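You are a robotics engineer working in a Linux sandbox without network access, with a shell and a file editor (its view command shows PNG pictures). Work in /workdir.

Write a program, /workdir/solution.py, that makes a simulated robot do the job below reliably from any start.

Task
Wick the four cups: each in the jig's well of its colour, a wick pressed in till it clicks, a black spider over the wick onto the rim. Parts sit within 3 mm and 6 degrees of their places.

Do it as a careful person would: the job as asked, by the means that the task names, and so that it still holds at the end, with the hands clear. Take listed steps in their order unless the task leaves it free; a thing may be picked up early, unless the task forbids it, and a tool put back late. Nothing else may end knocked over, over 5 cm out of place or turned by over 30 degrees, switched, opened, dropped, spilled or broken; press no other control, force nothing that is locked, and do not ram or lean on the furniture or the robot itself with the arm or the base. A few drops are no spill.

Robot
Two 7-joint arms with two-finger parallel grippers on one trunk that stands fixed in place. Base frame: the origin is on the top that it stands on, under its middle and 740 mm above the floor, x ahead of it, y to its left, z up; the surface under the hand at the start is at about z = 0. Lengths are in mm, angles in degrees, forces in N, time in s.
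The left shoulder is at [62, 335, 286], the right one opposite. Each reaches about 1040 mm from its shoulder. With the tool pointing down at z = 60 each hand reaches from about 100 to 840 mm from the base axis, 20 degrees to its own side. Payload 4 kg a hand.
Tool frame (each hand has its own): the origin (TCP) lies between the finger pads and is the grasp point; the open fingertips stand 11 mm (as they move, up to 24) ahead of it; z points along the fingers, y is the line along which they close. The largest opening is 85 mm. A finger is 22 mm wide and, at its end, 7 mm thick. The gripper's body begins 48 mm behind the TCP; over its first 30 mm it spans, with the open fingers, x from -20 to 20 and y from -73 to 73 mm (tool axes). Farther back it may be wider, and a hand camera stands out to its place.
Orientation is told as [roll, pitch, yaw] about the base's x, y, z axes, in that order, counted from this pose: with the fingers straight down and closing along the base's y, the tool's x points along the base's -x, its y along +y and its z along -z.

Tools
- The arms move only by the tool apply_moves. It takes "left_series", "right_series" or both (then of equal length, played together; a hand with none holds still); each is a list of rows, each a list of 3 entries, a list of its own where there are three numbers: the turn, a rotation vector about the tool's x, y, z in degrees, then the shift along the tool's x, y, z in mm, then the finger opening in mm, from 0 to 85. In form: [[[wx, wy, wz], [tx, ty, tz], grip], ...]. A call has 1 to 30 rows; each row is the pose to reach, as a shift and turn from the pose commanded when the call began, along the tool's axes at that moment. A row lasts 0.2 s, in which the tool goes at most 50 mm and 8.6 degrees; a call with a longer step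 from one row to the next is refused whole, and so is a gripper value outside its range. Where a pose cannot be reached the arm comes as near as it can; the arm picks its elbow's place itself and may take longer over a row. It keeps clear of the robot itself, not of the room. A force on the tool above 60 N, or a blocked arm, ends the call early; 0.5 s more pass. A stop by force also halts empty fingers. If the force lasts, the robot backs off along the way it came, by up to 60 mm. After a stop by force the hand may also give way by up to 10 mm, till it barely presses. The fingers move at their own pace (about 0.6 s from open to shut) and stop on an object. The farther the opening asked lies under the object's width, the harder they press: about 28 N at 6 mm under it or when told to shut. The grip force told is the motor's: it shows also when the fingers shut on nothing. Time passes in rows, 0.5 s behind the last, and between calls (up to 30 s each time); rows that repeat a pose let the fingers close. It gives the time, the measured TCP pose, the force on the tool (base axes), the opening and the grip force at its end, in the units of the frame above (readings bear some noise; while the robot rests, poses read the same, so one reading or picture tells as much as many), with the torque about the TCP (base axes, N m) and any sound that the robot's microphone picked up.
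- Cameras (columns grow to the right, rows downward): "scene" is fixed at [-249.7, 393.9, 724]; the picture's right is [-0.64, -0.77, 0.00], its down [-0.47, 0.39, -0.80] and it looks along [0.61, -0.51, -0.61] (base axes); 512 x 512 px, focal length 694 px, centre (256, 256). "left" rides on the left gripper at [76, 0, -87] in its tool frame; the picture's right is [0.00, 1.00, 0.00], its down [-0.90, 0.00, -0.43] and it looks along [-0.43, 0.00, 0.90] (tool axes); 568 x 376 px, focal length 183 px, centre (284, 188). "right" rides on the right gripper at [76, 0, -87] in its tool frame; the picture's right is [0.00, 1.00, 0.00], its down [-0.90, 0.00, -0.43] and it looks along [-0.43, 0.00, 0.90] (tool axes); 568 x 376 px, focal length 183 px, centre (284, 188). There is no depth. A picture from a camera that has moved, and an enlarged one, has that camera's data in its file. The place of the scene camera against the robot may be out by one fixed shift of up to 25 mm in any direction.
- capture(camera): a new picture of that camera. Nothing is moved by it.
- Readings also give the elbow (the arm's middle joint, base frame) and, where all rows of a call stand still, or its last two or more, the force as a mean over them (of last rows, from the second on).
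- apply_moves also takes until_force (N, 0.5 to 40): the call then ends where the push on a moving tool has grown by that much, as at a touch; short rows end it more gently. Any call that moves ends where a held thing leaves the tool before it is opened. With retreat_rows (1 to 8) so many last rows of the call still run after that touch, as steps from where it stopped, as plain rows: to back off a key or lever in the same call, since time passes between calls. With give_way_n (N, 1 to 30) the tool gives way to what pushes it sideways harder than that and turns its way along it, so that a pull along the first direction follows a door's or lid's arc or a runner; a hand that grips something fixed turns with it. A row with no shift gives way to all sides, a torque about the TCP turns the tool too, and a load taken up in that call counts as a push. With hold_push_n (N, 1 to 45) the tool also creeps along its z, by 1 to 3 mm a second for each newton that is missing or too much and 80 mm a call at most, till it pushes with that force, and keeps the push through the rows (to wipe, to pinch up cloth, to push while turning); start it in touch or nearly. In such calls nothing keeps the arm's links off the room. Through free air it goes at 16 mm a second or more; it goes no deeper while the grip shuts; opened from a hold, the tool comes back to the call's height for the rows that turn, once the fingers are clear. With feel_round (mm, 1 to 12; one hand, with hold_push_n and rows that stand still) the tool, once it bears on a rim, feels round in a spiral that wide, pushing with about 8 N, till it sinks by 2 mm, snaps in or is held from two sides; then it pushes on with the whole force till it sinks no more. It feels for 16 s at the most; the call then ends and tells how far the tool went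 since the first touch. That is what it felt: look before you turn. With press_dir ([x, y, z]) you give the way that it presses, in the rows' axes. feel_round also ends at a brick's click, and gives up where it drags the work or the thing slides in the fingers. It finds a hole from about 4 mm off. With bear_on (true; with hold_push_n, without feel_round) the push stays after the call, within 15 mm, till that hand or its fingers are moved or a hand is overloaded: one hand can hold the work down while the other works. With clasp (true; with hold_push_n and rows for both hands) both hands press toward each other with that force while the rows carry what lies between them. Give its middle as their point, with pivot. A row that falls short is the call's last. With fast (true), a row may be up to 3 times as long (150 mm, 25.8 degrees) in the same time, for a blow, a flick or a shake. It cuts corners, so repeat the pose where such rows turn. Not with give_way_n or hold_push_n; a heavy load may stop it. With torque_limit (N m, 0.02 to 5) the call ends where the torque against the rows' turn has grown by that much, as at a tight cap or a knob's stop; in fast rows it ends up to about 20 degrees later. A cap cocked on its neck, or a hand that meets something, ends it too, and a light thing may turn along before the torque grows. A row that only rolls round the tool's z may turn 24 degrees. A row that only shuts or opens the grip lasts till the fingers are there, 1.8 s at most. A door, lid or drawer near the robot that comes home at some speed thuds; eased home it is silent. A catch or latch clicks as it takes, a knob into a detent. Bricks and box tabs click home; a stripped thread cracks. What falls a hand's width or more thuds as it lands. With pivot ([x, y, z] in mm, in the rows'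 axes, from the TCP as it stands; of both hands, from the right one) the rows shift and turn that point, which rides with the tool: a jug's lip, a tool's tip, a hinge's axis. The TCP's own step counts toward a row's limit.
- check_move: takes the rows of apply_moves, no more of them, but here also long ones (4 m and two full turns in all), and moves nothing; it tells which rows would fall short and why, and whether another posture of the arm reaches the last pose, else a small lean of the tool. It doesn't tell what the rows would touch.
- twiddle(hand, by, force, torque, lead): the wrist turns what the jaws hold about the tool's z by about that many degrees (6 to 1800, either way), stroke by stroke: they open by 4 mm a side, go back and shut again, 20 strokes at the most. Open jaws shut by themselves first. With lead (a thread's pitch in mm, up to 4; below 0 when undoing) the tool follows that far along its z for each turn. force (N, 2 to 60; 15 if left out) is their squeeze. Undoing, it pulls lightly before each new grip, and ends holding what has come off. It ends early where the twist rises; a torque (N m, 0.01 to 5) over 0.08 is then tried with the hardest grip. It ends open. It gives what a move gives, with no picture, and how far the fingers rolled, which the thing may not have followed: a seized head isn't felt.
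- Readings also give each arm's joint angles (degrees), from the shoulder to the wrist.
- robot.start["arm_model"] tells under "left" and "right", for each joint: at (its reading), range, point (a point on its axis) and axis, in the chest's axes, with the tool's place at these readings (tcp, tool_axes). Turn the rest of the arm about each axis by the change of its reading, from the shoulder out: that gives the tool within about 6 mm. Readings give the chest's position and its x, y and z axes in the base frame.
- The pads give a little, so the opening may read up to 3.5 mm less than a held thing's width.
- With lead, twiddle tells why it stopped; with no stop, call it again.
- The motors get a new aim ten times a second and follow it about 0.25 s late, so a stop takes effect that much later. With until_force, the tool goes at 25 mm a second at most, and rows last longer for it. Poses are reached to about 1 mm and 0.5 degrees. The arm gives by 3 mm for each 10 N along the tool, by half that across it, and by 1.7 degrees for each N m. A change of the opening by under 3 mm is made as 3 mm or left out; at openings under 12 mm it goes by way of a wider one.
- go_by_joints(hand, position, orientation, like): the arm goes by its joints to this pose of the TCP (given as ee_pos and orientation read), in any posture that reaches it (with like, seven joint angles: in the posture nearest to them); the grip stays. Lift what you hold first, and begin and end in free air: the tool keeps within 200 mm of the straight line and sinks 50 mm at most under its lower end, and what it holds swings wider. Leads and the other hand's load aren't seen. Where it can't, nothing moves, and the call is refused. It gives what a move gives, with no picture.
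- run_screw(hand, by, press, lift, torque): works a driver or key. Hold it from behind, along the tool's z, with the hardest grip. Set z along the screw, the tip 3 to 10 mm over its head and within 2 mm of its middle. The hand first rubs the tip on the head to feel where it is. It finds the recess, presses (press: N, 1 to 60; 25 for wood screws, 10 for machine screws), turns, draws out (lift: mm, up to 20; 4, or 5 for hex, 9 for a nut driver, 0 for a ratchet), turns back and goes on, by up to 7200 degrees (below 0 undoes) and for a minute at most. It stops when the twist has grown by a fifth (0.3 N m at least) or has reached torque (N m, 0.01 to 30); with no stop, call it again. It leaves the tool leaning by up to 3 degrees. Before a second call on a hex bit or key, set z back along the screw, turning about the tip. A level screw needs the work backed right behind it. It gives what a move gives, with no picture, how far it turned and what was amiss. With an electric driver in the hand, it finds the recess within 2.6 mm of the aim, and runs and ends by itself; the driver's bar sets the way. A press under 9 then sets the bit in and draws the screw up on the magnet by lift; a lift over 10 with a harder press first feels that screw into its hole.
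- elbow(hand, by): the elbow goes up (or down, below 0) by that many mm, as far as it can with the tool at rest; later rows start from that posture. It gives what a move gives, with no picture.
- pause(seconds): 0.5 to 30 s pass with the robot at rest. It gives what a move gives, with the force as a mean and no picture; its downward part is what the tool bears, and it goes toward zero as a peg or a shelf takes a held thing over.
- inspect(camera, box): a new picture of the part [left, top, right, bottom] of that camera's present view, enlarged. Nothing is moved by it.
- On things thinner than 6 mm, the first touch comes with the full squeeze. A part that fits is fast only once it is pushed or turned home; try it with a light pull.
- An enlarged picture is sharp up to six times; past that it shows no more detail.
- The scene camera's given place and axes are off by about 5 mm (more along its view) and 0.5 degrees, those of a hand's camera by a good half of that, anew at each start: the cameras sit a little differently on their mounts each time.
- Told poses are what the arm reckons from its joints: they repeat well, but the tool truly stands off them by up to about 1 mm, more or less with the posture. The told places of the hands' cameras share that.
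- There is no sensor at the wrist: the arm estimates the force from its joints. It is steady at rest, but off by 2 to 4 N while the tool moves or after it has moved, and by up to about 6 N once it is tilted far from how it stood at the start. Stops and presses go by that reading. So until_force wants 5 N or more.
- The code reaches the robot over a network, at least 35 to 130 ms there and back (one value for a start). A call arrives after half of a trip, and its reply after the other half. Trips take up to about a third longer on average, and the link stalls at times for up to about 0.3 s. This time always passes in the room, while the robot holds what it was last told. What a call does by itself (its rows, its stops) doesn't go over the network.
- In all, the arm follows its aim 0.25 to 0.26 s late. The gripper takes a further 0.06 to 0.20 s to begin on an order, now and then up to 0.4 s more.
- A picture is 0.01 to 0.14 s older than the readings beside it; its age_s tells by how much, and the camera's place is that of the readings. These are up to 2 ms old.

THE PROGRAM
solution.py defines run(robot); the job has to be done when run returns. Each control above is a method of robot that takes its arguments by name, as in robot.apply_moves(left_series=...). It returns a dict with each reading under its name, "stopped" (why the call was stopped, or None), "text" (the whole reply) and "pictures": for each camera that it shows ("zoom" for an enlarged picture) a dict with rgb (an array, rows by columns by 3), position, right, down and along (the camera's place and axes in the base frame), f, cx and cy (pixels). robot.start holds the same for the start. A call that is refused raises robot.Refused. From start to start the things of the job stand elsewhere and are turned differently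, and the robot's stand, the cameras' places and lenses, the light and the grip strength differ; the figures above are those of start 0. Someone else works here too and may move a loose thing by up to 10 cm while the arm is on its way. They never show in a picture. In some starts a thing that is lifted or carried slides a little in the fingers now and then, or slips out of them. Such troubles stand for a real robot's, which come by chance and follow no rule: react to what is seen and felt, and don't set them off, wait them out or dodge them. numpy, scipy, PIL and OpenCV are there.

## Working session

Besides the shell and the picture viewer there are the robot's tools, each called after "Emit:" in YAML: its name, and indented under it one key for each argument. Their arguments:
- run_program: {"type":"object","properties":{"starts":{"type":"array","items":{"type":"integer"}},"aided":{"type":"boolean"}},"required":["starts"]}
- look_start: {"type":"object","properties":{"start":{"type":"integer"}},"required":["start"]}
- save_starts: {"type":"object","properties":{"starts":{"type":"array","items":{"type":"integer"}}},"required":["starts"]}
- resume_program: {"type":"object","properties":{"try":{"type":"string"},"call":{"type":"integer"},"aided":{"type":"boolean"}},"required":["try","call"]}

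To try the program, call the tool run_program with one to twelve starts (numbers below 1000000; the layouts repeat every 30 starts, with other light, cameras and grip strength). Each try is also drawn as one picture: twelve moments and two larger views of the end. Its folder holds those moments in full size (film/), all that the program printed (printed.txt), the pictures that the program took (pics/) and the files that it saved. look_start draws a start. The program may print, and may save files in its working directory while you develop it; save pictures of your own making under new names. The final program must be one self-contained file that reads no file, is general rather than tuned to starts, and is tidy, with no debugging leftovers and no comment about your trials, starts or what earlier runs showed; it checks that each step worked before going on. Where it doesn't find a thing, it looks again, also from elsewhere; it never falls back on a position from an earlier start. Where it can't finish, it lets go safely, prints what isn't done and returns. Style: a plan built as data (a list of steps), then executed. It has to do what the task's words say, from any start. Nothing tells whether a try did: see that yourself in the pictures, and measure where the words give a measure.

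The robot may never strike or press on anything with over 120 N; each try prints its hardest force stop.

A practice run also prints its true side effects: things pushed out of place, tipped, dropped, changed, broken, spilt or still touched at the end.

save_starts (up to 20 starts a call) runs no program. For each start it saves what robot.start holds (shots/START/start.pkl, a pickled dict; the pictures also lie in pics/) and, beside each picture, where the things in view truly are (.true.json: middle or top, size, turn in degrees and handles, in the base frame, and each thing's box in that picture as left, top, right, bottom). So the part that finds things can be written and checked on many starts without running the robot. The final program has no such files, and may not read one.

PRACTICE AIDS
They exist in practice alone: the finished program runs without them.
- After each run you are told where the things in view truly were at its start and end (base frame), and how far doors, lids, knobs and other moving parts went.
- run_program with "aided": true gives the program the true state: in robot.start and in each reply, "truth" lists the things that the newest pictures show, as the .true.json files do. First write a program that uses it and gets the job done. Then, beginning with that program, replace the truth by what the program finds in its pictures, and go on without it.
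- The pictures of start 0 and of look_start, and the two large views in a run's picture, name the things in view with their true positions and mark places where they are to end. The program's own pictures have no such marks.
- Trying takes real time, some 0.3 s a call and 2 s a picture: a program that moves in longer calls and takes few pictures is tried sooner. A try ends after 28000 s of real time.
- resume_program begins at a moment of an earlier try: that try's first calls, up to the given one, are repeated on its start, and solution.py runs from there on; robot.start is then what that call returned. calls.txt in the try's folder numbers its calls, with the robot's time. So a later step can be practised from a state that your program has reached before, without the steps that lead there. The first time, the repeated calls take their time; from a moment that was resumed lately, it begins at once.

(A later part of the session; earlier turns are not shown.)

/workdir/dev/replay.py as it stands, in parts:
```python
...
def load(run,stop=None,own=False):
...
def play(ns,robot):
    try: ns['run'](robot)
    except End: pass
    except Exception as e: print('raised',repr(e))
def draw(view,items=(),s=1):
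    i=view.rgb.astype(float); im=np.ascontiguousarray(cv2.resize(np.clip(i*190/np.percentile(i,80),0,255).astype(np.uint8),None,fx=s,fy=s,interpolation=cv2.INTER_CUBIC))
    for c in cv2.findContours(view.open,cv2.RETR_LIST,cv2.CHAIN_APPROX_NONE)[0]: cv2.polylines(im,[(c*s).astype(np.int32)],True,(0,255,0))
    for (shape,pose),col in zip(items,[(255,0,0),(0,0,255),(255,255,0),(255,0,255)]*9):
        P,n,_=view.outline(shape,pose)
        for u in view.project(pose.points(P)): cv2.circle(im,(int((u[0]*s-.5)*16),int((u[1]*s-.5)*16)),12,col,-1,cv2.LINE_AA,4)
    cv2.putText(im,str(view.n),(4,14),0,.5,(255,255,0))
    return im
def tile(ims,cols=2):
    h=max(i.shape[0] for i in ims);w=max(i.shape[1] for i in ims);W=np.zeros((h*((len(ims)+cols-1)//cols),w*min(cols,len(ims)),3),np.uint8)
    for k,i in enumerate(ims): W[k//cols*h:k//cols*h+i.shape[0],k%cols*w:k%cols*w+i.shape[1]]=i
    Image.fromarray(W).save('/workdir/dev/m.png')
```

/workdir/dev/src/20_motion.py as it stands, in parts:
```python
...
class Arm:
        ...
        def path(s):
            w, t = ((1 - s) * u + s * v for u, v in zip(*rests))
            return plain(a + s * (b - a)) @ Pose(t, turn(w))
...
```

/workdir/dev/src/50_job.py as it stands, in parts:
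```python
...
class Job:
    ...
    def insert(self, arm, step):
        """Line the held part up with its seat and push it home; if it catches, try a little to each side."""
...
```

```bash
cd /workdir; cat dev/src/45_table.py; cat dev/debug.py dev/t_drop.py dev/replay.py dev/build.sh
```

```text
# ---------------------------------------------------------------- what is known

@dataclass(frozen=True)
class Step:
    """Put a part of this kind into the well of this colour."""
    kind: Kind
    colour: str

    def __str__(self):
        return f"the {self.kind.name} for the {self.colour} well"


class Table:
    """The things on the table, as far as they have been seen, and the steps that are done."""

    def __init__(self):
        self.jig = self.leaflet = None
        self.boards, self.wells = [], {}
        self.loose, self.doubted, self.done = [], [], []
        self.lost_at = {}

    def seat(self, step):
        return self.jig @ upright(self.wells[step.colour], WELL_Y, step.kind.seat, 90.0)

    def is_due(self, step):
        """Whether a step is the next one for its well."""
        return step.kind is next((kind for kind in KINDS if Step(kind, step.colour) not in self.done), None)

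    def is_home(self, step, part):
        seat, period = self.seat(step), step.kind.period
        return (part.colour in (None, step.colour) and apart(part.pose.p, seat.p) < 5.0
                and abs(part.pose.p[2] - seat.p[2]) < 2.5 and part.pose.lean < 4.5
                and not (period and abs(wrap(part.pose.yaw - seat.yaw, period)) > 4.5))

    def missing(self, kind):
        return sum(thing.kind is kind for thing in self.loose + self.done) < len(WELL_X)

    def lose(self, part):
        """Forget a part, but for where to look for it."""
        self.loose = [other for other in self.loose if other is not part]
        self.lost_at[part.kind] = part.middle

    def note_standing(self, kind, found, centre):
        """Enter the parts that a look showed standing; one too many means that one near its centre has moved."""
        fallen = [part for part in self.loose if not part.stands_free]
        found = [part for part in found if not any(part.overlaps(other) for other in fallen)]
        unseen = [part for part in self.loose if part.kind is kind and part.stands_free]
        self.loose = found + [part for part in self.loose if part not in unseen]
        for part in sorted(unseen, key=lambda part: -apart(part.middle, centre)):
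            if self.missing(kind) and not any(part.overlaps(new) for new in found):
                self.loose.append(part)

    def give_a_try(self, doubtful):
        """Enter the best of some doubtful sightings, unless it has had its try."""
        for part in distinct(doubtful):
            if not any(part.overlaps(other) for other in self.doubted):
                self.doubted.append(replace(part))
                self.loose.append(part)
                return

    def parts_for(self, step):
        """The loose parts that may serve for a step, the nearest to its seat first."""
        parts = [part for part in self.loose
                 if part.kind is step.kind and (part.lies or part.colour in (None, step.colour))]
        return sorted(parts, key=lambda part: apart(part.middle, self.seat(step).p))

    def in_the_way(self, step):
        """The loose parts that have come to rest in, or on, a step's well."""
        return [part for part in self.loose if part.middle[2] > JIG_TOP
                and min(apart(point, self.seat(step).p) for point in part.shaft) < CUP_RADIUS + part.kind.width / 2]

    def seated(self, except_colour=None):
        return [Part(step.kind, self.seat(step)) for step in self.done if step.colour != except_colour]

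    def extent(self):
        """The corners of the area that the work takes up."""
        corners = np.vstack(self.boards + [LEAST_WORK_AREA])
        return corners.min(0), corners.max(0)

    def areas(self, near):
        """Places whose surroundings cover the table, the nearest first."""
        low, high = self.extent()
        places = block((130.0, high[0] + 110.0), (low[1] - 50.0, high[1] + 50.0), (0.0, 0.0), 230.0)
        return sorted(places, key=lambda place: apart(place, near))

    def leaflet_solids(self):
        heights = np.linspace(0.0, LEAFLET_TOP, 14) if self.leaflet else []
        return [self.leaflet.points(leaflet_slice(low, high)) for low, high in zip(heights, heights[1:])]

    def tops(self):
        return self.boards + ([self.jig.points(JIG_SOLID)] if self.jig else [])

    def solids(self, except_part=None):
        parts = [part for part in self.loose + self.seated() if part is not except_part]
        return self.leaflet_solids() + self.tops() + solids_of(parts)

    def hurdles(self):
        """What a hand has to pass over."""
        return Room(self.solids())

    def room(self, except_part=None):
        """What a hand has to keep clear of, with the robot itself and the bounds of the work."""
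        low, high = self.extent()
        far, tall = (-2000.0, 2000.0), (0.0, 2000.0)
        bounds = [box((high[0] + MARGIN_AHEAD, far[1]), far, tall), box(far, (far[0], low[1] - MARGIN_ASIDE), tall),
                  box(far, (high[1] + MARGIN_ASIDE, far[1]), tall)]
        return Room(self.solids(except_part) + ROBOT_SOLIDS + bounds)

    def rests(self):
        """What a part can come to rest on: the tops and the seated cups, with their hollows."""
        cups = [part for part in self.seated() if part.kind is CUP]
        hollows = [self.jig.points(ring(23.0, WICK_SEAT, x, WELL_Y) if Step(CUP, colour) in self.done
                                   else ring(30.0, WELL_FLOOR, x, WELL_Y)) for colour, x in self.wells.items()]
        return Room(self.tops() + solids_of(cups), hollows)

    def free_spots(self, part, keep_lying=False):
        """Targets for a part on flat, free ground near it and near the jig, the handiest first."""
        (_, right, _), (ahead, left, _) = self.extent()
        points = block((150.0, ahead + 60.0), (right, left), (0.0, 0.0), 35.0)
        room, reach = self.room(), part.kind.height / 2 + 12.0 if keep_lying else part.kind.radius + 12.0
        points[:, 2] = room.ground(points)
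        free = ((room.ground(points, reach) == points[:, 2]) & (room.ground(points, -reach) == points[:, 2])
                & (room.ground(points, reach + 16.0) <= BOARD_TOP))
        spots = []
        for point in sorted(points[free], key=lambda point: apart(point, part.middle) + apart(point, self.jig.p)):
            handy = any(strain(side, Pose(point + 50.0 * UP, attitude(bearing(point - shoulder)))) < 8.0
                        for side, shoulder in SHOULDER.items())
            if handy and all(apart(point, spot) > 60.0 for spot in spots):
                spots.append(point)
        rest = part.pose.shifted(-part.middle).at_height(part.pose.p[2] - part.level + 2.0)
        targets = []
        for spot, yaw in product(spots[:16], range(0, 360, 20)):
            target = upright(*spot, yaw) @ rest if keep_lying else upright(*spot, yaw)
            later = min(cost_of_raising(Part(part.kind, target), room), 100.0) if keep_lying else 0.0
            targets.append((DETOUR + 0.03 * (apart(spot, part.middle) + apart(spot, self.jig.p)) + later, target))
        return targets


# ---- dev logging
import pickle, time, traceback
_LOG = open('dev.log', 'w'); _VIEWS = []; _T = {'t': 0, 'n': 0}
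np.set_printoptions(suppress=True, linewidth=200, precision=1)
def dlog(*a): print(f"{_T['t']:6.1f} p{_T['n']:03d}", *a, file=_LOG, flush=True)
def _fmt(x):
    if isinstance(x, Part): return f"{x.colour or ''} {x.kind.name}@{np.round(x.pose.p,1)} yaw{x.pose.yaw:.0f} lean{x.pose.lean:.1f} s{x.support:.2f}"
    if isinstance(x, Pose): return f"{np.round(x.p,1)} yaw{x.yaw:.1f}"
    if isinstance(x, Move):
        g = x.target @ x.held.inverse(); return f"cost{x.cost:.0f} {x.arm.side} open{x.opening:.0f} tcp@{x.held.inverse().p} to {_fmt(x.target)} lean{x.target.lean:.0f} polar{np.round(x.arm.polar(g))}"
    if isinstance(x, Arm): return f"{x.side[0]}{np.round(x.pose.p,1)} w{x.width}"
    if isinstance(x, Kind): return x.name
    if isinstance(x, (list, tuple)): return '[' + ', '.join(_fmt(y) for y in x[:12]) + ']'
    if isinstance(x, float): return f"{x:.1f}"
    return str(x)[:80]
def _wrap(cls, name, after=None):
    f = getattr(cls, name)
    def g(self, *a, **k):
        t = time.process_time()
        try: r = f(self, *a, **k)
        except Setback as e:
            dlog('  !', name, e); raise
        t = time.process_time() - t
        dlog(name, after(self, r, *a) if after else _fmt(a) + ' -> ' + _fmt(r), f'cpu{t:.0f}' if t > 2 else ''); return r
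    setattr(cls, name, g)
_note = Arm.note
def _n(self, reply):
    _note(self, reply); _T['t'] = reply.get('time', 0)
    if reply.get('heard'): dlog('    heard', reply['heard'])
    if reply['stopped'] and 'as much as was asked' not in reply['stopped']: dlog('    STOP', reply['stopped'][:90], self.pose.p, self.width)
    if any('out of reach' in k for k in reply): dlog('    SHORT', self.side, self.polar(self.pose), reply[self.side + '_joint angles'])
Arm.note = _n
_wrap(Job, 'calibrate', lambda s, r, arm, f: f"{r} {arm.camera.mount.p} jig {_fmt(s.table.jig)} {list(s.table.wells)}")
_wrap(Job, 'survey', lambda s, r, arm: f"leaflet {s.table.leaflet and _fmt(s.table.leaflet)} boards {[b.mean(0)[:2] for b in s.table.boards]}")
_wrap(Job, 'scan', lambda s, r, c, kind: f"{np.round(c[:2])} " + _fmt([p for p in s.table.loose if p.kind is kind]))
_wrap(Job, 'search', lambda s, r, c, kind, rad, *a: f"{np.round(c)} r{rad} " + _fmt(r[:5]))
_wrap(Job, 'plan', lambda s, r, p, *a: _fmt(p) + ' -> ' + _fmt(r) + (f" from polar{np.round(r.arm.polar(p.pose @ r.held.inverse()))} roll{(p.pose @ r.held.inverse()).R[2,1]:.2f}" if r else ''))
_wrap(Job, 'measure', lambda s, r, arm, p, k: _fmt(p))
_wrap(Job, 'take', lambda s, r, p, m: _fmt(m.arm))
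_mih = Job.measure_in_hand
def _m(self, arm):
    b = arm.holds.pose
    try: _mih(self, arm)
    except Setback as e: dlog('  !', e); raise
    a = arm.holds.pose; dlog('in hand', 'shift', a.p - b.p, 'turn', b.offset_to(a)[0])
Job.measure_in_hand = _m
_wrap(Job, 'aim_at', lambda s, r, *a: _fmt(r))
_wrap(Job, 'lower', lambda s, r, arm, l: f"above {r:.1f} F{arm.force}")
_wrap(Job, 'press', lambda s, r, arm: f"{r} F{arm.force} foot {arm.load.pose.p}")
_wrap(Table, 'is_home', lambda s, r, st, p: f"{r} {st} {_fmt(p)} seat {_fmt(s.seat(st))}")
_wrap(Job, 'recover', lambda s, r: f"{_fmt(s.busy)} lost {[(k.name, v) for k, v in s.table.lost_at.items()]}")
class _Rec:
    def __init__(self, robot):
        self.r = robot; self.Refused = robot.Refused; self.start = robot.start; self.n = 0
        self.f = open('replies.pkl', 'wb'); self.dump('start', {}, robot.start)
    def dump(self, name, kw, rep):
        d = dict(rep); d['pictures'] = {c: {k: v for k, v in p.items() if k != 'rgb'} for c, p in rep.get('pictures', {}).items()}
        d.pop('text', None); pickle.dump((self.n, name, kw, d), self.f); self.f.flush()
    def __getattr__(self, name):
        def call(**kw):
            self.n += 1; _T['n'] = self.n
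            try: rep = getattr(self.r, name)(**kw)
            except self.Refused as e:
                self.dump(name, kw, {'refused': str(e)}); raise
            self.dump(name, kw, rep); return rep
        return call
_run = run
def run(robot):
    t = time.process_time()
    try: _run(robot if hasattr(type(robot), 'replay') else _Rec(robot))
    except Exception:
        dlog(traceback.format_exc()); raise
    finally: dlog('END cpu', round(time.process_time() - t))


# ---- dev test: open the fingers on the way, to practise finding and retaking parts
_CHANCE = {"cup": 0.15, "wick": 0.4, "spider": 0.35}
_D = {'rows': None, 'rng': None, 'n': 0}
_carry, _follow = Arm.carry, Arm.follow
def _c(self, target, room):
    if _D['rng'] is None: _D['rng'] = np.random.default_rng(int(abs(self.robot.start['left_ee_pos'][0]) * 10) + _SEED)
    rng = _D['rng']
    if rng.random() < _CHANCE[self.holds.kind.name] * (1.0 if _D['n'] < 3 else 0.3): _D['rows'] = int(rng.integers(3, 19))
    try: _carry(self, target, room)
    finally: _D['rows'] = None
def _f(self, poses, **options):
    k = _D['rows']
    if k is None or k >= len(poses):
        if k is not None: _D['rows'] -= len(poses)
        return _follow(self, poses, **options)
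    _D['rows'] = None; _D['n'] += 1
    part = poses[:k + 3]; wide = self.holds.kind.width + 8.0
    rows = [[w.tolist(), t.tolist(), wide if i >= k else self.opening] for i, (w, t) in enumerate(self.aim.offset_to(p) for p in part)]
    self.note(self.robot.apply_moves(**{f"{self.side}_series": rows})); self.aim = self.pose
    dlog('TESTDROP', self.holds.kind.name, 'foot', (poses[k] @ self.holds.pose).p)
    self.grip(self.opening); self.stopped = "test drop"
    return False
Arm.carry, Arm.follow = _c, _f
_SEED = 2
"""Replay a recorded run offline: from replay import *; ns, robot = load(run); ns['run'](robot)"""
import pickle, glob, os, sys, numpy as np, cv2
from PIL import Image
class End(BaseException): pass
class Refused(Exception): pass
def replies(run):
    out=[]
    with open(f'/workdir/runs/{run}/replies.pkl','rb') as f:
        while True:
            try: out.append(pickle.load(f))
            except EOFError: return out
class Robot:
    replay=True; Refused=Refused
    def __init__(self,run,ns,stop=None):
        self.run=run; self.log=replies(run); self.n=0; self.ns=ns; self.stop=stop; self.start=self.log[0][3]
        self.files=sorted((f for f in glob.glob(f'/workdir/runs/{run}/pics/*.png') if not os.path.basename(f).startswith('000')),key=lambda f:int(os.path.basename(f).split('_')[0]))
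    def __getattr__(self,name):
        def call(**kw):
            self.n+=1; self.ns['_T']['n']=self.n
            if self.n>=len(self.log) or (self.stop and self.n>self.stop): raise End
            n,nm,k,rep=self.log[self.n]
            if nm!=name: print('DIVERGED at',n,nm,name); raise End
            if 'refused' in rep: raise Refused(rep['refused'])
            for c,p in rep['pictures'].items():
                p['rgb']=np.array(Image.open(self.files.pop(0)).convert('RGB'))
            rep=dict(rep); rep['pictures']={c:dict(p) for c,p in rep['pictures'].items()}
            for p in self.log[self.n][3]['pictures'].values(): p.pop('rgb')
            return rep
        return call
def load(run,stop=None,own=False):
    os.chdir('/tmp')
    import types
    m=types.ModuleType('sol'); sys.modules['sol']=m; ns=m.__dict__
    if own: src=open(f'/workdir/runs/{run}/solution.py').read()
    else: src=''.join(open(f).read() for f in sorted(glob.glob('/workdir/dev/src/*.py')))+open('/workdir/dev/debug.py').read()
    exec(compile(src,'sol','exec'),ns)
    V=ns['View']; init=V.__init__; ns['VIEWS']={}
    def i2(self,picture,mount,blinds=()):
        init(self,picture,mount,blinds); self.rgb=np.asarray(picture['rgb']); self.n=ns['_T']['n']; ns['VIEWS'][self.n]=self
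        for k in sorted(ns['VIEWS'])[:-25]: del ns['VIEWS'][k]
    V.__init__=i2
    J=ns['Job']; ji=J.__init__
    def j2(self,robot): ns['JOB']=self; ji(self,robot)
    J.__init__=j2
    return ns,Robot(run,ns,stop)
def play(ns,robot):
    try: ns['run'](robot)
    except End: pass
    except Exception as e: print('raised',repr(e))
def draw(view,items=(),s=1):
    i=view.rgb.astype(float); im=np.ascontiguousarray(cv2.resize(np.clip(i*190/np.percentile(i,80),0,255).astype(np.uint8),None,fx=s,fy=s,interpolation=cv2.INTER_CUBIC))
    for c in cv2.findContours(view.open,cv2.RETR_LIST,cv2.CHAIN_APPROX_NONE)[0]: cv2.polylines(im,[(c*s).astype(np.int32)],True,(0,255,0))
    for (shape,pose),col in zip(items,[(255,0,0),(0,0,255),(255,255,0),(255,0,255)]*9):
        P,n,_=view.outline(shape,pose)
        for u in view.project(pose.points(P)): cv2.circle(im,(int((u[0]*s-.5)*16),int((u[1]*s-.5)*16)),12,col,-1,cv2.LINE_AA,4)
    cv2.putText(im,str(view.n),(4,14),0,.5,(255,255,0))
    return im
def tile(ims,cols=2):
    h=max(i.shape[0] for i in ims);w=max(i.shape[1] for i in ims);W=np.zeros((h*((len(ims)+cols-1)//cols),w*min(cols,len(ims)),3),np.uint8)
    for k,i in enumerate(ims): W[k//cols*h:k//cols*h+i.shape[0],k%cols*w:k%cols*w+i.shape[1]]=i
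    Image.fromarray(W).save('/workdir/dev/m.png')
#!/bin/sh
# usage: build.sh [extra dev files]; with no argument the clean program
cd /workdir && cat dev/src/*.py "$@" > solution.py && python3 -m py_compile solution.py && wc -l solution.py
```

```bash
cd /workdir; dev/build.sh; grep -n "TESTDROP" runs/049_start8/dev.log; awk '/TESTDROP spider/{f=1} f' runs/049_start8/dev.log | cut -c1-230 | head -50
```

```text
1810 solution.py
84: 506.6 p441 TESTDROP wick foot [ 403.5 -208.    40. ]
92: 555.4 p483 TESTDROP wick foot [ 283.7 -115.3   96. ]
133: 879.4 p738 TESTDROP spider foot [ 385.5 -167.4   30. ]
144:1015.6 p832 TESTDROP spider foot [307.6   7.5 123. ]
 879.4 p738 TESTDROP spider foot [ 385.5 -167.4   30. ]
 891.5 p748 recover r[ 329.6 -420.1  330.2] w85.3 lost [('spider', array([ 380.9, -141.4,   42.2]))] 
 900.9 p756 scan [ 381. -141.] [ spider@[ 307.4 -365.9    8.3] yaw114 lean0.0 s0.65,  spider@[ 380.2 -369.     7.7] yaw0 lean0.0 s0.81] 
 936.4 p776 search [ 381. -141.   42.] r150.0 [ spider@[ 377.8 -183.7    2.5] yaw-129 lean9.1 s0.54] cpu9
 973.4 p799 search [ 379. -182.   15.] r45.0 [ spider@[ 377.4 -183.3    2.6] yaw-129 lean9.8 s0.60] cpu6
 990.0 p811 scan [ 379. -182.] [ spider@[ 307.8 -365.5    7.9] yaw-6 lean0.0 s0.90,  spider@[ 380.6 -368.6    7.5] yaw0 lean0.0 s0.87,  spider@[ 377.4 -183.3    2.6] yaw-129 lean9.8 s0.60] 
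 990.0 p811 is_home False the spider for the teal well  spider@[ 377.4 -183.3    2.6] yaw-129 lean9.8 s0.60 seat [283.6  40.7  67. ] yaw0.0 
 990.0 p811 plan  spider@[ 377.4 -183.3    2.6] yaw-129 lean9.8 s0.60 -> cost7 right open30 tcp@[ 1.4  0.  36.7] to [283.6  40.7  67. ] yaw-120.0 lean0 polar[413.  59. 104.   1.  -4.] from polar[383.  28.  39.  23.   6.] roll0.00 
 997.0 p817 measure  spider@[ 377.6 -183.     3. ] yaw-129 lean9.6 s0.60 
1005.0 p825 measure  spider@[ 377.7 -182.8    2.3] yaw-129 lean10.0 s0.60 
1010.6 p830 take r[ 381.1 -179.    38.6] w15.1 
1015.6 p832 TESTDROP spider foot [307.6   7.5 123. ]
1032.0 p844 recover r[ 330.2 -420.2  329.7] w85.3 lost [('spider', array([291.7,  29.2, 136. ]))] 
1063.2 p870 search [292.  29. 136.] r150.0 [ spider@[369.  -19.1  24.8] yaw-19 lean179.6 s0.60] cpu7
1095.3 p892 search [369. -19.  12.] r45.0 [ spider@[369.6 -18.7   6.8] yaw101 lean1.9 s0.43] cpu9
1131.0 p912 search [292.  29. 136.] r45.0 [] cpu5
1140.8 p917 scan [370. -19.] [ spider@[369.3 -19.2   6.6] yaw101 lean0.0 s0.57,  spider@[ 307.8 -365.5    7.9] yaw-6 lean0.0 s0.90,  spider@[ 380.6 -368.6    7.5] yaw0 lean0.0 s0.87] 
1140.8 p917 is_home False the spider for the teal well  spider@[369.3 -19.2   6.6] yaw101 lean0.0 s0.57 seat [283.6  40.7  67. ] yaw0.0 
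1140.8 p917 plan  spider@[369.3 -19.2   6.6] yaw101 lean0.0 s0.57 -> cost4 right open30 tcp@[ 0.  0. 36.] to [283.6  40.7  67. ] yaw120.0 lean0 polar[436.  59. 103. -59.  -0.] from polar[441.  46.  43. -64.  -0.] roll0.00 
1150.5 p924   ! measure the spider is no longer where it was
1150.5 p924   ! take the spider is no longer where it was
1162.7 p933 recover r[ 329.5 -420.4  329.8] w85.3 lost [('spider', array([369.3, -19.2,  19.1]))] 
1195.1 p956 search [369. -19.  19.] r150.0 [ spider@[369.3 -18.8  24.3] yaw-19 lean177.5 s0.54] cpu9
1225.0 p976 search [370. -19.  12.] r45.0 [ spider@[369.7 -18.9   6.9] yaw101 lean0.5 s0.45] cpu8
1257.4 p999 search [369. -19.  19.] r45.0 [ spider@[369.3 -18.9   6.6] yaw-139 lean0.4 s0.48] cpu8
1273.9 p1007 scan [369. -19.] [ spider@[369.6 -18.9   8.9] yaw101 lean0.0 s0.60,  spider@[ 307.8 -365.5    7.9] yaw-6 lean0.0 s0.90,  spider@[ 380.6 -368.6    7.5] yaw0 lean0.0 s0.87] 
1278.0 p1012 scan [370. -19.] [ spider@[369.6 -19.    8.9] yaw101 lean0.0 s0.60,  spider@[ 307.8 -365.5    7.9] yaw-6 lean0.0 s0.90,  spider@[ 380.6 -368.6    7.5] yaw0 lean0.0 s0.87] 
1278.0 p1012 is_home False the spider for the teal well  spider@[369.6 -19.    8.9] yaw101 lean0.0 s0.60 seat [283.6  40.7  67. ] yaw0.0 
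1278.0 p1012 plan  spider@[369.6 -19.    8.9] yaw101 lean0.0 s0.60 -> cost4 right open30 tcp@[ 0.  0. 36.] to [283.6  40.7  67. ] yaw120.0 lean0 polar[436.  59. 103. -59.  -0.] from polar[441.  46.  45. -64.  -0.] roll0.00 
1287.6 p1019   ! measure the spider is no longer where it was
1287.6 p1019   ! take the spider is no longer where it was
1299.6 p1028 recover r[ 329.8 -420.3  329.8] w84.7 lost [('spider', array([369.6, -19. ,  21.4]))] 
1328.8 p1050 search [370. -19.  21.] r150.0 [ spider@[369.7 -18.7   6.9] yaw-138 lean2.5 s0.40] cpu9
1361.3 p1074 search [370. -19.  19.] r45.0 [ spider@[369.3 -18.9   7. ] yaw-139 lean0.4 s0.43] cpu8
1397.2 p1101 search [370. -19.  21.] r45.0 [ spider@[369.3 -19.1   6.6] yaw101 lean0.6 s0.48] cpu8
1412.3 p1109 scan [370. -19.] [ spider@[369.6 -19.    9.1] yaw101 lean0.0 s0.62,  spider@[ 307.8 -365.5    7.9] yaw-6 lean0.0 s0.90,  spider@[ 380.6 -368.6    7.5] yaw0 lean0.0 s0.87] 
1416.4 p1114 scan [370. -19.] [ spider@[369.6 -19.    9.1] yaw101 lean0.0 s0.61,  spider@[ 307.8 -365.5    7.9] yaw-6 lean0.0 s0.90,  spider@[ 380.6 -368.6    7.5] yaw0 lean0.0 s0.87] 
1416.4 p1114 is_home False the spider for the teal well  spider@[369.6 -19.    9.1] yaw101 lean0.0 s0.61 seat [283.6  40.7  67. ] yaw0.0 
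1416.4 p1114 plan  spider@[369.6 -19.    9.1] yaw101 lean0.0 s0.61 -> cost4 right open30 tcp@[ 0.  0. 36.] to [283.6  40.7  67. ] yaw120.0 lean0 polar[436.  59. 103. -59.  -0.] from polar[441.  46.  45. -64.  -0.] roll0.00 
1426.0 p1121   ! measure the spider is no longer where it was
1426.0 p1121   ! take the spider is no longer where it was
1438.2 p1130 recover r[ 330.1 -420.4  329.9] w85.3 lost [('spider', array([369.6, -19. ,  21.6]))] 
1462.2 p1149 search [370. -19.  22.] r150.0 [ spider@[369.7 -18.8   6.6] yaw101 lean0.5 s0.41] cpu9
1495.6 p1171 search [370. -19.  19.] r45.0 [ spider@[369.3 -19.    7.1] yaw101 lean0.3 s0.47] cpu8
1534.3 p1199 search [370. -19.  22.] r45.0 [ spider@[369.5 -18.9   7. ] yaw101 lean0.0 s0.48] cpu9
1549.0 p1206 scan [370. -19.] [ spider@[369.6 -19.    9. ] yaw101 lean0.0 s0.62,  spider@[ 307.8 -365.5    7.9] yaw-6 lean0.0 s0.90,  spider@[ 380.6 -368.6    7.5] yaw0 lean0.0 s0.87] 
1553.2 p1211 scan [370. -19.] [ spider@[369.5 -19.    8.9] yaw101 lean0.0 s0.61,  spider@[ 307.8 -365.5    7.9] yaw-6 lean0.0 s0.90,  spider@[ 380.6 -368.6    7.5] yaw0 lean0.0 s0.87] 
1553.2 p1211 is_home False the spider for the teal well  spider@[369.5 -19.    8.9] yaw101 lean0.0 s0.61 seat [283.6  40.7  67. ] yaw0.0 
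1553.2 p1211 plan  spider@[369.5 -19.    8.9] yaw101 lean0.0 s0.61 -> cost4 right open30 tcp@[ 0.  0. 36.] to [283.6  40.7  67. ] yaw120.0 lean0 polar[436.  59. 103. -59.  -0.] from polar[441.  46.  45. -64.  -0.] roll0.00 
1563.2 p1218   ! measure the spider is no longer where it was
```

```bash
cd /workdir/dev; cat > /tmp/a.py <<'E'
import sys; sys.path.insert(0,'/workdir/dev')
from replay import *
ns,r=load('049_start8',stop=925,own=True); play(ns,r)
V=ns['VIEWS']; print(sorted(V))
Pose,turn,spin=ns['Pose'],ns['turn'],ns['spin']
ks=[k for k in sorted(V) if 872<k<893]+[k for k in sorted(V) if k>912]
print(ks)
tile([cv2.resize(draw(V[k],[]),(480,320)) for k in ks],3)
import pickle
E
time python3 /tmp/a.py
```

```text
With the wick for the purple well: the right hand: test drop.
With the wick for the purple well: the right hand: test drop.
With the spider for the pink well: the spider is no longer where it was.
With the spider for the teal well: the right hand: test drop.
With the spider for the teal well: the right hand: test drop.
With the spider for the teal well: the spider is no longer where it was.
[779, 785, 790, 799, 805, 807, 809, 811, 817, 825, 853, 858, 864, 870, 875, 882, 888, 892, 897, 902, 908, 912, 915, 917, 924]
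[875, 882, 888, 892, 915, 917, 924]
real	1m57.632s
user	2m11.908s
sys	0m4.169s
```

View /workdir/dev/m.png

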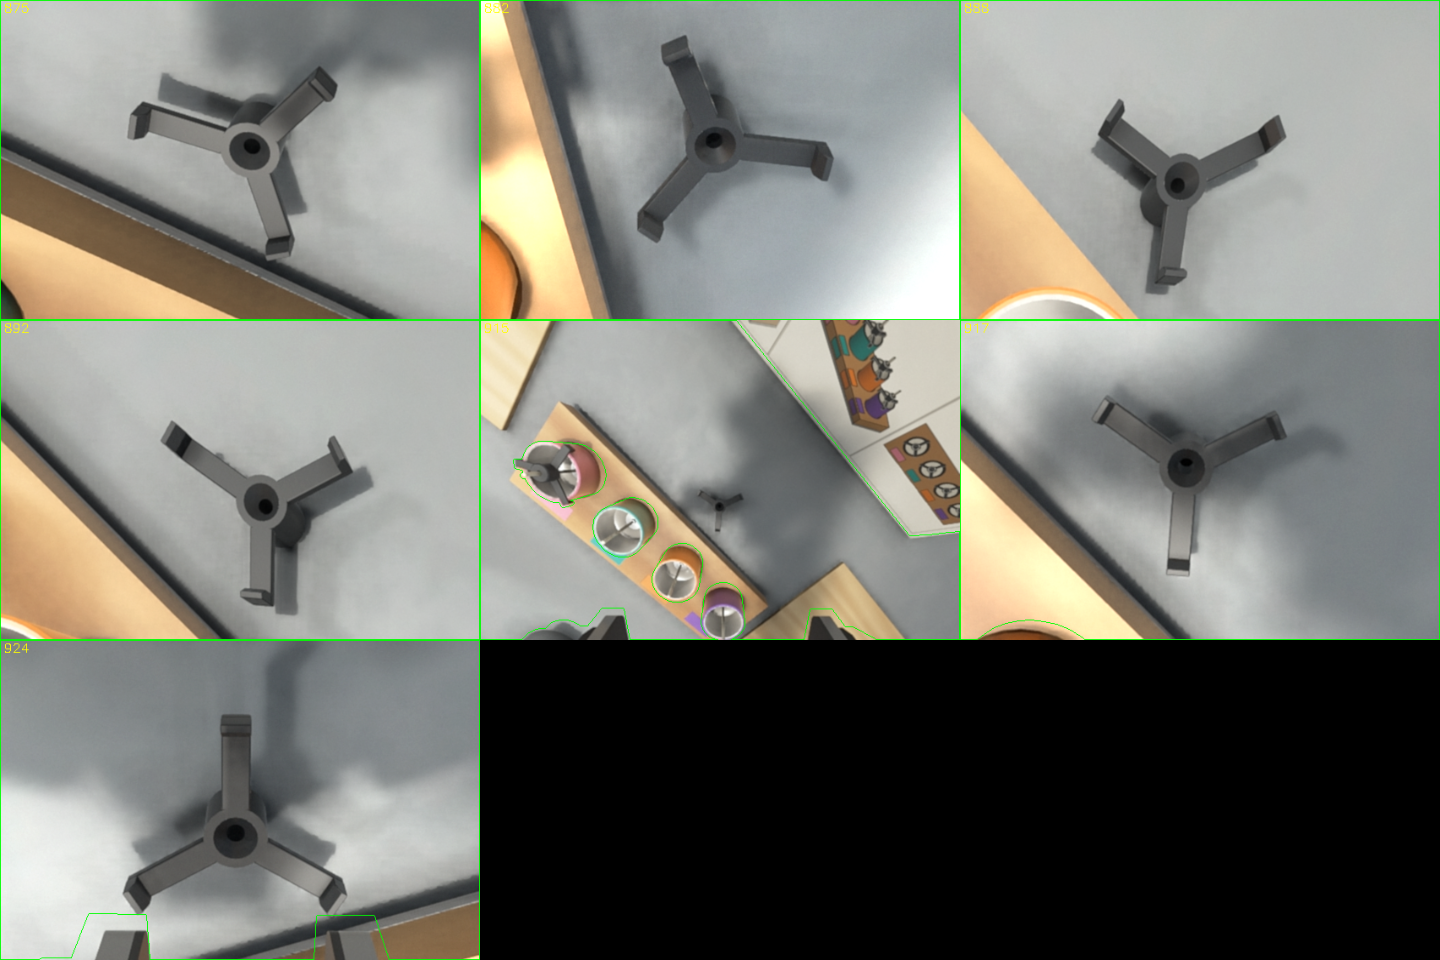

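```bash
cd /workdir; grep -n "TESTDROP\|!" runs/049_start6/dev.log | cut -c1-150 | head -20; awk '/TESTDROP wick/{f=1} f' runs/049_start6/dev.log | cut -c1-260 | head -40; cat dev/cacheplan.py dev/pl2.py
```

```text
25: 211.7 p188 TESTDROP cup foot [326.5 180.2  30. ]
63: 408.1 p367 TESTDROP wick foot [ 251.6 -214.5  105.6]
73: 566.8 p484   ! the wick does not sit in the fingers as it should
86: 772.5 p622 TESTDROP wick foot [339.9  89.7  54.8]
98: 926.4 p721 TESTDROP wick foot [301.   77.7  93.2]
125:1284.7 p971   ! measure the wick is no longer where it was
126:1284.7 p971   ! take the wick is no longer where it was
150:1455.9 p1094 TESTDROP wick foot [ 298.2 -140.3   80.4]
 408.1 p367 TESTDROP wick foot [ 251.6 -214.5  105.6]
 419.3 p376 recover r[ 329.9 -420.4  330. ] w85.1 lost [('wick', array([ 259.6, -192.2,  151.4]))] 
 427.7 p385 scan [ 260. -192.] [ wick@[ 319.6 -264.4    7.7] yaw0 lean0.0 s0.89,  wick@[ 367.9 -264.9    7.2] yaw0 lean0.0 s0.77,  wick@[ 271.4 -263.8    8.2] yaw0 lean0.0 s0.88] 
 459.5 p408 search [ 260. -192.  151.] r150.0 [ wick@[ 281.4 -256.5   19.9] yaw-64 lean100.6 s0.74,  wick@[ 285.1 -248.1   12.2] yaw30 lean90.0 s0.54,  wick@[ 276.  -231.7   -6. ] yaw-71 lean23.9 s0.38] cpu10
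 500.5 p436 search [ 318. -230.   11.] r45.0 [ wick@[ 281.9 -256.7   18.4] yaw-54 lean100.3 s0.66,  wick@[ 272.1 -225.3   10.4] yaw-150 lean90.1 s0.59] cpu12
 518.6 p445 scan [ 319. -230.] [ wick@[ 367.4 -264.3    8.1] yaw0 lean0.0 s0.88,  wick@[ 319.3 -264.     7.9] yaw0 lean0.0 s0.84,  wick@[ 281.9 -256.7   18.4] yaw-54 lean100.3 s0.66,  wick@[ 271.4 -263.8    8.2] yaw0 lean0.0 s0.88] 
 518.6 p445 plan  wick@[ 281.9 -256.7   18.4] yaw-54 lean100.3 s0.66 -> cost299 left open13 tcp@[  0.9 -20.9  27. ] to [387.8 113.6   0. ] yaw-20.0 lean0 polar[566. -66.  27. 138. -68.] from polar[610. -52.  34.  87.  32.] roll0.00 
 541.6 p462 measure  wick@[ 281.1 -258.9   16.2] yaw-54 lean99.6 s0.66 
 549.7 p470 measure  wick@[ 281.1 -258.6   16.5] yaw-54 lean100.0 s0.66 
 555.2 p476 take l[ 306.1 -241.2   35.5] w2.8 
 566.8 p484   ! the wick does not sit in the fingers as it should
 572.4 p488 lower above -1.4 F[-0.1  0.6  5.5] 
 595.8 p502 recover l[329.5 420.5 330.5] w85.1 lost [('wick', array([388. , 113.5,  44.6]))] 
 631.0 p523 search [388. 114.  45.] r150.0 [ wick@[280.1 119.7  31.1] yaw7 lean89.6 s0.39,  wick@[269.8 -20.4  87.3] yaw159 lean115.2 s0.35] cpu8
 670.2 p548 search [280.  74.  31.] r45.0 [] cpu6
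 698.7 p568 search [231. -34.  68.] r45.0 [] cpu5
 735.7 p591 search [388. 114.  45.] r45.0 [] cpu6
 744.9 p596 scan [388. 114.] [ wick@[388.  111.6   0. ] yaw0 lean0.0 s0.81,  wick@[ 271.4 -263.8    8.2] yaw0 lean0.0 s0.88,  wick@[ 319.3 -264.     7.9] yaw0 lean0.0 s0.84,  wick@[ 367.4 -264.3    8.1] yaw0 lean0.0 s0.88] 
 748.6 p601 scan [388. 112.] [ wick@[388.  111.9   0.1] yaw0 lean0.0 s0.83,  wick@[ 271.4 -263.8    8.2] yaw0 lean0.0 s0.88,  wick@[ 319.3 -264.     7.9] yaw0 lean0.0 s0.84,  wick@[ 367.4 -264.3    8.1] yaw0 lean0.0 s0.88] 
 748.6 p601 plan  wick@[388.  111.9   0.1] yaw0 lean0.0 s0.83 -> cost0 left open24 tcp@[ 0.  0. 88.] to [233.6  69.2  19. ] yaw-30.1 lean0 polar[316. -57. 107.  -3.  -0.] from polar[395. -34.  88.   4.  -0.] roll0.00 cpu2
 755.8 p606 measure  wick@[387.9 111.6   0.3] yaw0 lean0.5 s0.83 
 763.9 p614 measure  wick@[388.1 111.3   0.8] yaw-0 lean0.3 s0.83 
 769.5 p620 take l[387.3 111.7  88.8] w3.2 
 772.5 p622 TESTDROP wick foot [339.9  89.7  54.8]
 785.7 p632 recover l[330.1 420.2 330.3] w85.1 lost [('wick', array([316.1,  81.3, 126.5]))] 
 817.5 p655 search [316.  81. 126.] r150.0 [ wick@[279.8 118.1  32.2] yaw-179 lean90.2 s0.35] cpu7
 853.0 p676 search [280.  72.  32.] r45.0 [] cpu8
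 890.7 p698 search [316.  81. 126.] r45.0 [] cpu11
 905.2 p703 scan [316.  81.] [ wick@[346.8  91.7   0.3] yaw0 lean0.0 s0.87,  wick@[ 367.4 -264.3    8.1] yaw0 lean0.0 s0.88,  wick@[ 271.4 -263.8    8.2] yaw0 lean0.0 s0.88,  wick@[ 319.3 -264.     7.9] yaw0 lean0.0 s0.84] 
 908.9 p708 scan [347.  92.] [ wick@[346.7  91.8   0.3] yaw0 lean0.0 s0.80,  wick@[ 271.4 -263.8    8.2] yaw0 lean0.0 s0.88,  wick@[ 319.3 -264.     7.9] yaw0 lean0.0 s0.84,  wick@[ 367.4 -264.3    8.1] yaw0 lean0.0 s0.88] 
 908.9 p708 plan  wick@[346.7  91.8   0.3] yaw0 lean0.0 s0.80 -> cost0 left open24 tcp@[ 0.  0. 88.] to [233.6  69.2  19. ] yaw-15.1 lean0 polar[316. -57. 107.  -3.  -0.] from polar[374. -41.  88.  -4.  -0.] roll0.00 cpu2
 916.3 p713 measure  wick@[347.   92.3   0.1] yaw0 lean0.5 s0.80 
 921.7 p718 measure  wick@[346.8  92.2  -0.1] yaw0 lean0.8 s0.80 
 923.0 p719 take l[347.3  92.3  88.2] w3.2 
 926.4 p721     heard thud
 926.4 p721 TESTDROP wick foot [301.   77.7  93.2]
 939.9 p731 recover l[329.8 419.7 329.8] w85.1 lost [('wick', array([278.4,  73.4, 152.4]))] 
 976.3 p754 search [278.  73. 152.] r150.0 [ wick@[298.2  68.8  10.7] yaw-127 lean95.4 s0.67,  wick@[281.3 115.3  26.8] yaw-0 lean90.1 s0.33] cpu11
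1017.8 p780 search [335.  41.   6.] r45.0 [ wick@[298.4  68.4   9.8] yaw53 lean95.2 s0.63] cpu11
1032.4 p785 scan [335.  41.] [ wick@[298.4  68.4   9.8] yaw53 lean95.2 s0.63,  wick@[ 271.4 -263.8    8.2] yaw0 lean0.0 s0.88,  wick@[ 367.4 -264.3    8.1] yaw0 lean0.0 s0.88,  wick@[ 319.3 -264.     7.9] yaw0 lean0.0 s0.84] 
import sys; sys.path.insert(0,'/workdir/dev')
from replay import *
out=[]
for run,stop in (a.split(':') for a in sys.argv[2:]):
    ns,r=load(run,stop=int(stop),own=True); pl=ns['Job'].plan
    P=lambda p:None if p is None else (p.p,p.R)
    T=lambda p:(p.kind.name,P(p.pose),p.colour,p.support)
    def hook(self,part,*c):
        t=self.table
        if part.pose.lean>15: out.append(dict(name=f"{run[4:]}:{ns['_T']['n']}",jig=P(t.jig),leaflet=P(t.leaflet),boards=t.boards,wells=t.wells,loose=[T(p) for p in t.loose],k=t.loose.index(part),done=[(s.kind.name,s.colour) for s in t.done],busy=self.busy.side))
        return pl(self,part,*c)
    ns['Job'].plan=hook; so=sys.stdout; sys.stdout=open('/dev/null','w'); play(ns,r); sys.stdout=so
    pickle.dump(out,open(sys.argv[1],'wb'))
print(len(out))
import sys,time,pickle,glob
for f in sorted(glob.glob('/workdir/dev/src/*.py')): exec(open(f).read())
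np.set_printoptions(suppress=True,linewidth=200,precision=1)
K={k.name:k for k in KINDS}; P=lambda p:None if p is None else Pose(np.array(p[0]),np.array(p[1]))
def cases():
  for st in sum((pickle.load(open(f,'rb')) for f in sorted(glob.glob('/workdir/dev/cp?.pkl'))),[]):
    j=Job.__new__(Job); j.table=t=Table(); j.arms={}
    for side in SHOULDER: a=Arm.__new__(Arm); a.side=side; j.arms[side]=a
    j.busy=j.arms[st['busy']]; t.jig,t.leaflet,t.boards,t.wells=P(st['jig']),P(st['leaflet']),st['boards'],st['wells']
    t.done=[Step(K[k],c) for k,c in st['done']]; t.loose=[Part(K[k],P(p),c,s) for k,p,c,s in st['loose']]
    yield st['name'],j,t.loose[st['k']]
def show(m,part):
    if not m: return 'NONE'
    g=part.pose@m.held.inverse(); h=m.target@m.held.inverse()
    return f"cost{m.cost:.0f} {m.arm.side[0]} open{m.opening:.0f} tcp{m.held.inverse().p} from{np.round(m.arm.polar(g))} s{strain(m.arm.side,g):.0f} roll{g.R[2,1]:.2f} to {np.round(m.target.p)} L{m.target.lean:.0f} {np.round(m.arm.polar(h))} s{strain(m.arm.side,h):.0f}"
if __name__=='__main__':
  for name,j,part in cases():
    t0=time.time(); m=j.plan(part,j.table.free_spots(part)); print(name,f'{time.time()-t0:.0f}s',np.round(part.middle),round(bearing(part.pose.R[:,2])),show(m,part),flush=True)
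```

```bash
cd /workdir; sed -n '110,130p;148,166p' runs/049_start6/dev.log | cut -c1-300; ls runs/049_start6 runs/049_start6/film | head -40; ls dev/cp*.pkl
```

```text
1160.5 p875 search [280.  66.  38.] r45.0 [] cpu6
1190.2 p895 search [255.  -7.  72.] r45.0 [] cpu4
1219.0 p918 search [388. -21.  46.] r45.0 [ wick@[388.  -19.1   1.1] yaw-49 lean0.2 s0.59] cpu5
1227.2 p923 scan [388. -19.] [ wick@[387.8 -18.9   0.3] yaw0 lean0.0 s0.88,  wick@[ 271.4 -263.8    8.2] yaw0 lean0.0 s0.88,  wick@[ 319.3 -264.     7.9] yaw0 lean0.0 s0.84,  wick@[ 367.4 -264.3    8.1] yaw0 lean0.0 s0.88] 
1227.2 p923 plan  wick@[387.8 -18.9   0.3] yaw0 lean0.0 s0.88 -> cost0 left open24 tcp@[ 0.  0. 88.] to [233.6  69.2  19. ] yaw-15.1 lean0 polar[316. -57. 107.  -3.  -0.] from polar[481. -47.  88.   2.  -0.] roll0.00 
1234.0 p928 measure  wick@[387.7 -18.8   0.1] yaw0 lean0.4 s0.88 
1242.3 p936 measure  wick@[387.6 -18.8  -0.6] yaw0 lean0.6 s0.88 
1243.6 p937 take l[387.4 -19.3  88.2] w3.2 
1249.8 p942 in hand shift [ 2.1  0.3 -3.7] turn [-0.9 -1.1  0. ]
1250.9 p944 aim_at [233.9  68.7  19. ] yaw-0.1 
1258.1 p949     heard snap
1259.1 p950 lower above 3.4 F[-1.6 -0.3  2.1] 
1260.1 p951 press True F[-1.5 -0.3  2. ] foot [234.1  68.7  22.4] 
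1279.0 p967 scan [ 271. -264.] [ wick@[ 319.4 -263.5    8.8] yaw0 lean0.0 s0.91,  wick@[ 367.4 -263.9    8.2] yaw0 lean0.0 s0.84,  wick@[ 271.4 -263.8    8.2] yaw0 lean0.0 s0.88] 
1279.0 p967 plan  wick@[ 271.4 -263.8    8.2] yaw0 lean0.0 s0.88 -> cost1 right open24 tcp@[ 0.7  0.2 88.7] to [233.5  -8.8  19. ] yaw44.9 lean0 polar[391.  62. 108.  -2.   4.] from polar[243.  18.  97.  -3.   4.] roll0.00 
1284.7 p971   ! measure the wick is no longer where it was
1284.7 p971   ! take the wick is no longer where it was
1292.3 p977 recover r[ 329.6 -420.5  330.6] w84.9 lost [('wick', array([ 271.4, -263.8,   54.2]))] 
1299.2 p985 scan [ 271. -264.] [ wick@[ 319.7 -263.8    9. ] yaw0 lean0.0 s0.89,  wick@[ 367.7 -264.2    8.2] yaw0 lean0.0 s0.84] 
1329.1 p1006 search [ 271. -264.   54.] r150.0 [ wick@[ 269.9 -225.1    9.7] yaw30 lean89.5 s0.63] cpu7
1374.0 p1035 search [ 293. -265.   10.] r45.0 [ wick@[ 270.6 -226.1   10.5] yaw-149 lean89.9 s0.60] cpu10
1450.6 p1091 measure  wick@[ 367.3 -264.5    7.4] yaw-0 lean0.6 s0.92 
1451.9 p1092 take r[ 367.3 -264.3   96. ] w2.8 
1455.9 p1094 TESTDROP wick foot [ 298.2 -140.3   80.4]
1468.5 p1104 recover r[ 329.5 -420.3  329.8] w85.1 lost [('wick', array([ 278.3, -120.1,  152. ]))] 
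1479.1 p1114 scan [ 278. -120.] [ wick@[ 297.4 -143.6    0.2] yaw0 lean0.0 s0.86,  wick@[ 270.6 -226.1   10.5] yaw-149 lean89.9 s0.60] 
1483.0 p1119 scan [ 297. -144.] [ wick@[ 297.5 -143.4    0.7] yaw0 lean0.0 s0.89,  wick@[ 270.6 -226.1   10.5] yaw-149 lean89.9 s0.60] 
1483.0 p1119 plan  wick@[ 297.5 -143.4    0.7] yaw0 lean0.0 s0.89 -> cost0 right open24 tcp@[ 0.  0. 88.] to [233.4 -86.8  19. ] yaw14.9 lean0 polar[302.  55. 107.   5.  -0.] from polar[304.  39.  89.   6.  -0.] roll0.00 cpu2
1490.6 p1124 measure  wick@[ 297.8 -143.5    1.1] yaw-0 lean0.7 s0.89 
1497.8 p1131 measure  wick@[ 297.7 -143.7    0.6] yaw-0 lean0.8 s0.89 
1499.0 p1132 take r[ 297.7 -143.8   89.4] w2.8 
1504.8 p1137 in hand shift [ 0.7  0.4 -0.3] turn [ 0.1 -0.3  0. ]
1506.0 p1139 aim_at [233.7 -85.6  19. ] yaw-0.1 
1513.2 p1144     heard snap
1514.4 p1145 lower above 1.0 F[ 0.9 -2.7 -1.8] 
1515.4 p1146 press True F[ 1.1 -2.8 -1.8] foot [233.3 -85.1  20. ] 
1524.2 p1154 scan [ 294. -266.] [ wick@[ 270.6 -226.1   10.5] yaw-149 lean89.9 s0.60] 
1524.2 p1154 plan  wick@[ 270.6 -226.1   10.5] yaw-149 lean89.9 s0.60 -> None 
1524.2 p1154 plan  wick@[ 270.6 -226.1   10.5] yaw-149 lean89.9 s0.60 -> None 
1530.3 p1158 recover r[ 330.1 -420.2  329.9] w85.1 lost [('wick', array([ 294.1, -265.6,   10.6]))] 
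runs/049_start6:
calls.txt
dev.log
film
film.png
pics
printed.txt
replies.pkl
solution.py

runs/049_start6/film:
00_0s.png
01_91s.png
02_184s.png
03_444s.png
04_757s.png
05_1041s.png
06_1581s.png
07_2046s.png
08_2513s.png
09_3088s.png
10_3610s.png
11_4243s.png
dev/cp1.pkl
dev/cp2.pkl
```

```bash
cd /workdir; grep -n "TESTDROP\|!" runs/049_start0/dev.log | cut -c1-150 | head -30; awk '/TESTDROP cup/{f=1} f' runs/049_start0/dev.log | cut -c1-260 | head -24
```

```text
15: 169.5 p142 TESTDROP cup foot [362.3  30.6  44. ]
32: 263.4 p228   ! measure the cup is no longer where it was
33: 263.4 p228   ! take the cup is no longer where it was
39: 296.2 p258   ! measure the cup is no longer where it was
40: 296.2 p258   ! take the cup is no longer where it was
51: 458.5 p383   ! measure the cup is no longer where it was
52: 458.5 p383   ! take the cup is no longer where it was
61: 600.7 p479   ! measure the cup is no longer where it was
62: 600.7 p479   ! take the cup is no longer where it was
74: 799.6 p622   ! measure the cup is no longer where it was
75: 799.6 p622   ! take the cup is no longer where it was
85: 978.4 p739   ! measure the cup is no longer where it was
86: 978.4 p739   ! take the cup is no longer where it was
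123:1276.4 p975 TESTDROP wick foot [390.2 -73.5 106. ]
141:1370.3 p1060 TESTDROP wick foot [ 332.7 -198.4   30. ]
181:1559.6 p1240 TESTDROP spider foot [ 333.7 -237.4   30. ]
 169.5 p142 TESTDROP cup foot [362.3  30.6  44. ]
 177.1 p147 lower above 11.7 F[2.7 0.6 1.9] 
 188.5 p156 recover l[329.8 420.7 330. ] w85.3 lost [('cup', array([247.9,  44.8,  41.8]))] 
 202.8 p171 scan [248.  45.] [purple cup@[243.3  52.2   0.5] yaw0 lean0.0 s0.82, pink cup@[306.9 189.1   8.8] yaw0 lean0.0 s0.74, orange cup@[312.7 -59.   -1.6] yaw0 lean0.0 s0.54, teal cup@[373.3 295.    8.6] yaw0 lean0.0 s0.83] 
 208.9 p180 scan [243.  52.] [purple cup@[243.5  52.4   0.7] yaw0 lean0.0 s0.83, pink cup@[307.1 189.3   8.8] yaw0 lean0.0 s0.78, teal cup@[373.3 295.    8.6] yaw0 lean0.0 s0.83, orange cup@[312.7 -59.   -1.6] yaw0 lean0.0 s0.54] 
 208.9 p180 is_home False the cup for the purple well purple cup@[243.5  52.4   0.7] yaw0 lean0.0 s0.83 seat [ 195.7 -163.2   14. ] yaw-50.7 
 208.9 p180 plan purple cup@[243.5  52.4   0.7] yaw0 lean0.0 s0.83 -> cost0 left open66 tcp@[ 0.   0.  55.1] to [ 195.7 -163.2   14. ] yaw-20.7 lean0 polar[516. -75.  69.  -6.  -0.] from polar[336. -57.  56.  -3.  -0.] roll0.00 
 216.1 p186 measure purple cup@[243.1  52.1  -0.1] yaw-0 lean0.0 s0.83 
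 221.7 p191 measure purple cup@[242.9  52.5  -0.3] yaw0 lean0.2 s0.83 
 222.9 p192 take l[243.3  52.2  55. ] w51.2 
 228.7 p196 in hand shift [-0.2 -0.5 -0.3] turn [-0.2 -0.   0. ]
 229.9 p198 aim_at [ 195.3 -162.9   14. ] yaw-50.8 
 233.8 p201 lower above -0.0 F[ 2.5 -0.6  0.6] 
 237.1 p205 is_home True the cup for the purple well purple cup@[ 195.7 -163.3   14.4] yaw-51 lean0.1 s0.83 seat [ 195.3 -162.9   14. ] yaw-50.8 
 244.4 p214 scan [313. -59.] [orange cup@[ 264.6 -112.9    0.7] yaw0 lean0.0 s0.47, teal cup@[373.3 295.    8.6] yaw0 lean0.0 s0.83, pink cup@[307.1 189.3   8.8] yaw0 lean0.0 s0.78] 
 244.4 p214 is_home False the cup for the orange well orange cup@[ 264.6 -112.9    0.7] yaw0 lean0.0 s0.47 seat [ 255.8 -113.7   14. ] yaw-50.8 
 244.4 p214 plan orange cup@[ 264.6 -112.9    0.7] yaw0 lean0.0 s0.47 -> cost1 right open66 tcp@[ 0.5  0.5 55.8] to [ 255.8 -113.7   14. ] yaw9.2 lean0 polar[316.  49.  70.   5.   4.] from polar[323.  47.  56.  -2.   4.] roll0.00 
 263.4 p228   ! measure the cup is no longer where it was
 263.4 p228   ! take the cup is no longer where it was
 273.0 p235 recover r[ 329.9 -419.7  329.7] w85.3 lost [('cup', array([ 264.6, -112.9,   30.7]))] 
 283.5 p245 scan [ 265. -113.] [orange cup@[314.8 -65.4  -1.6] yaw0 lean0.0 s0.73, teal cup@[373.3 295.    8.6] yaw0 lean0.0 s0.83, pink cup@[307.1 189.3   8.8] yaw0 lean0.0 s0.78] 
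 289.2 p252 scan [315. -65.] [orange cup@[374.3 -16.3  -1.5] yaw0 lean0.0 s0.72, teal cup@[373.3 295.    8.6] yaw0 lean0.0 s0.83, pink cup@[307.1 189.3   8.8] yaw0 lean0.0 s0.78] 
 289.2 p252 is_home False the cup for the orange well orange cup@[374.3 -16.3  -1.5] yaw0 lean0.0 s0.72 seat [ 255.8 -113.7   14. ] yaw-50.8 
 289.2 p252 plan orange cup@[374.3 -16.3  -1.5] yaw0 lean0.0 s0.72 -> cost0 right open66 tcp@[ 0.   0.  55.1] to [ 255.8 -113.7   14. ] yaw9.2 lean0 polar[294.  49.  69.   5.  -0.] from polar[446.  46.  54.  -1.  -0.] roll0.00 
```

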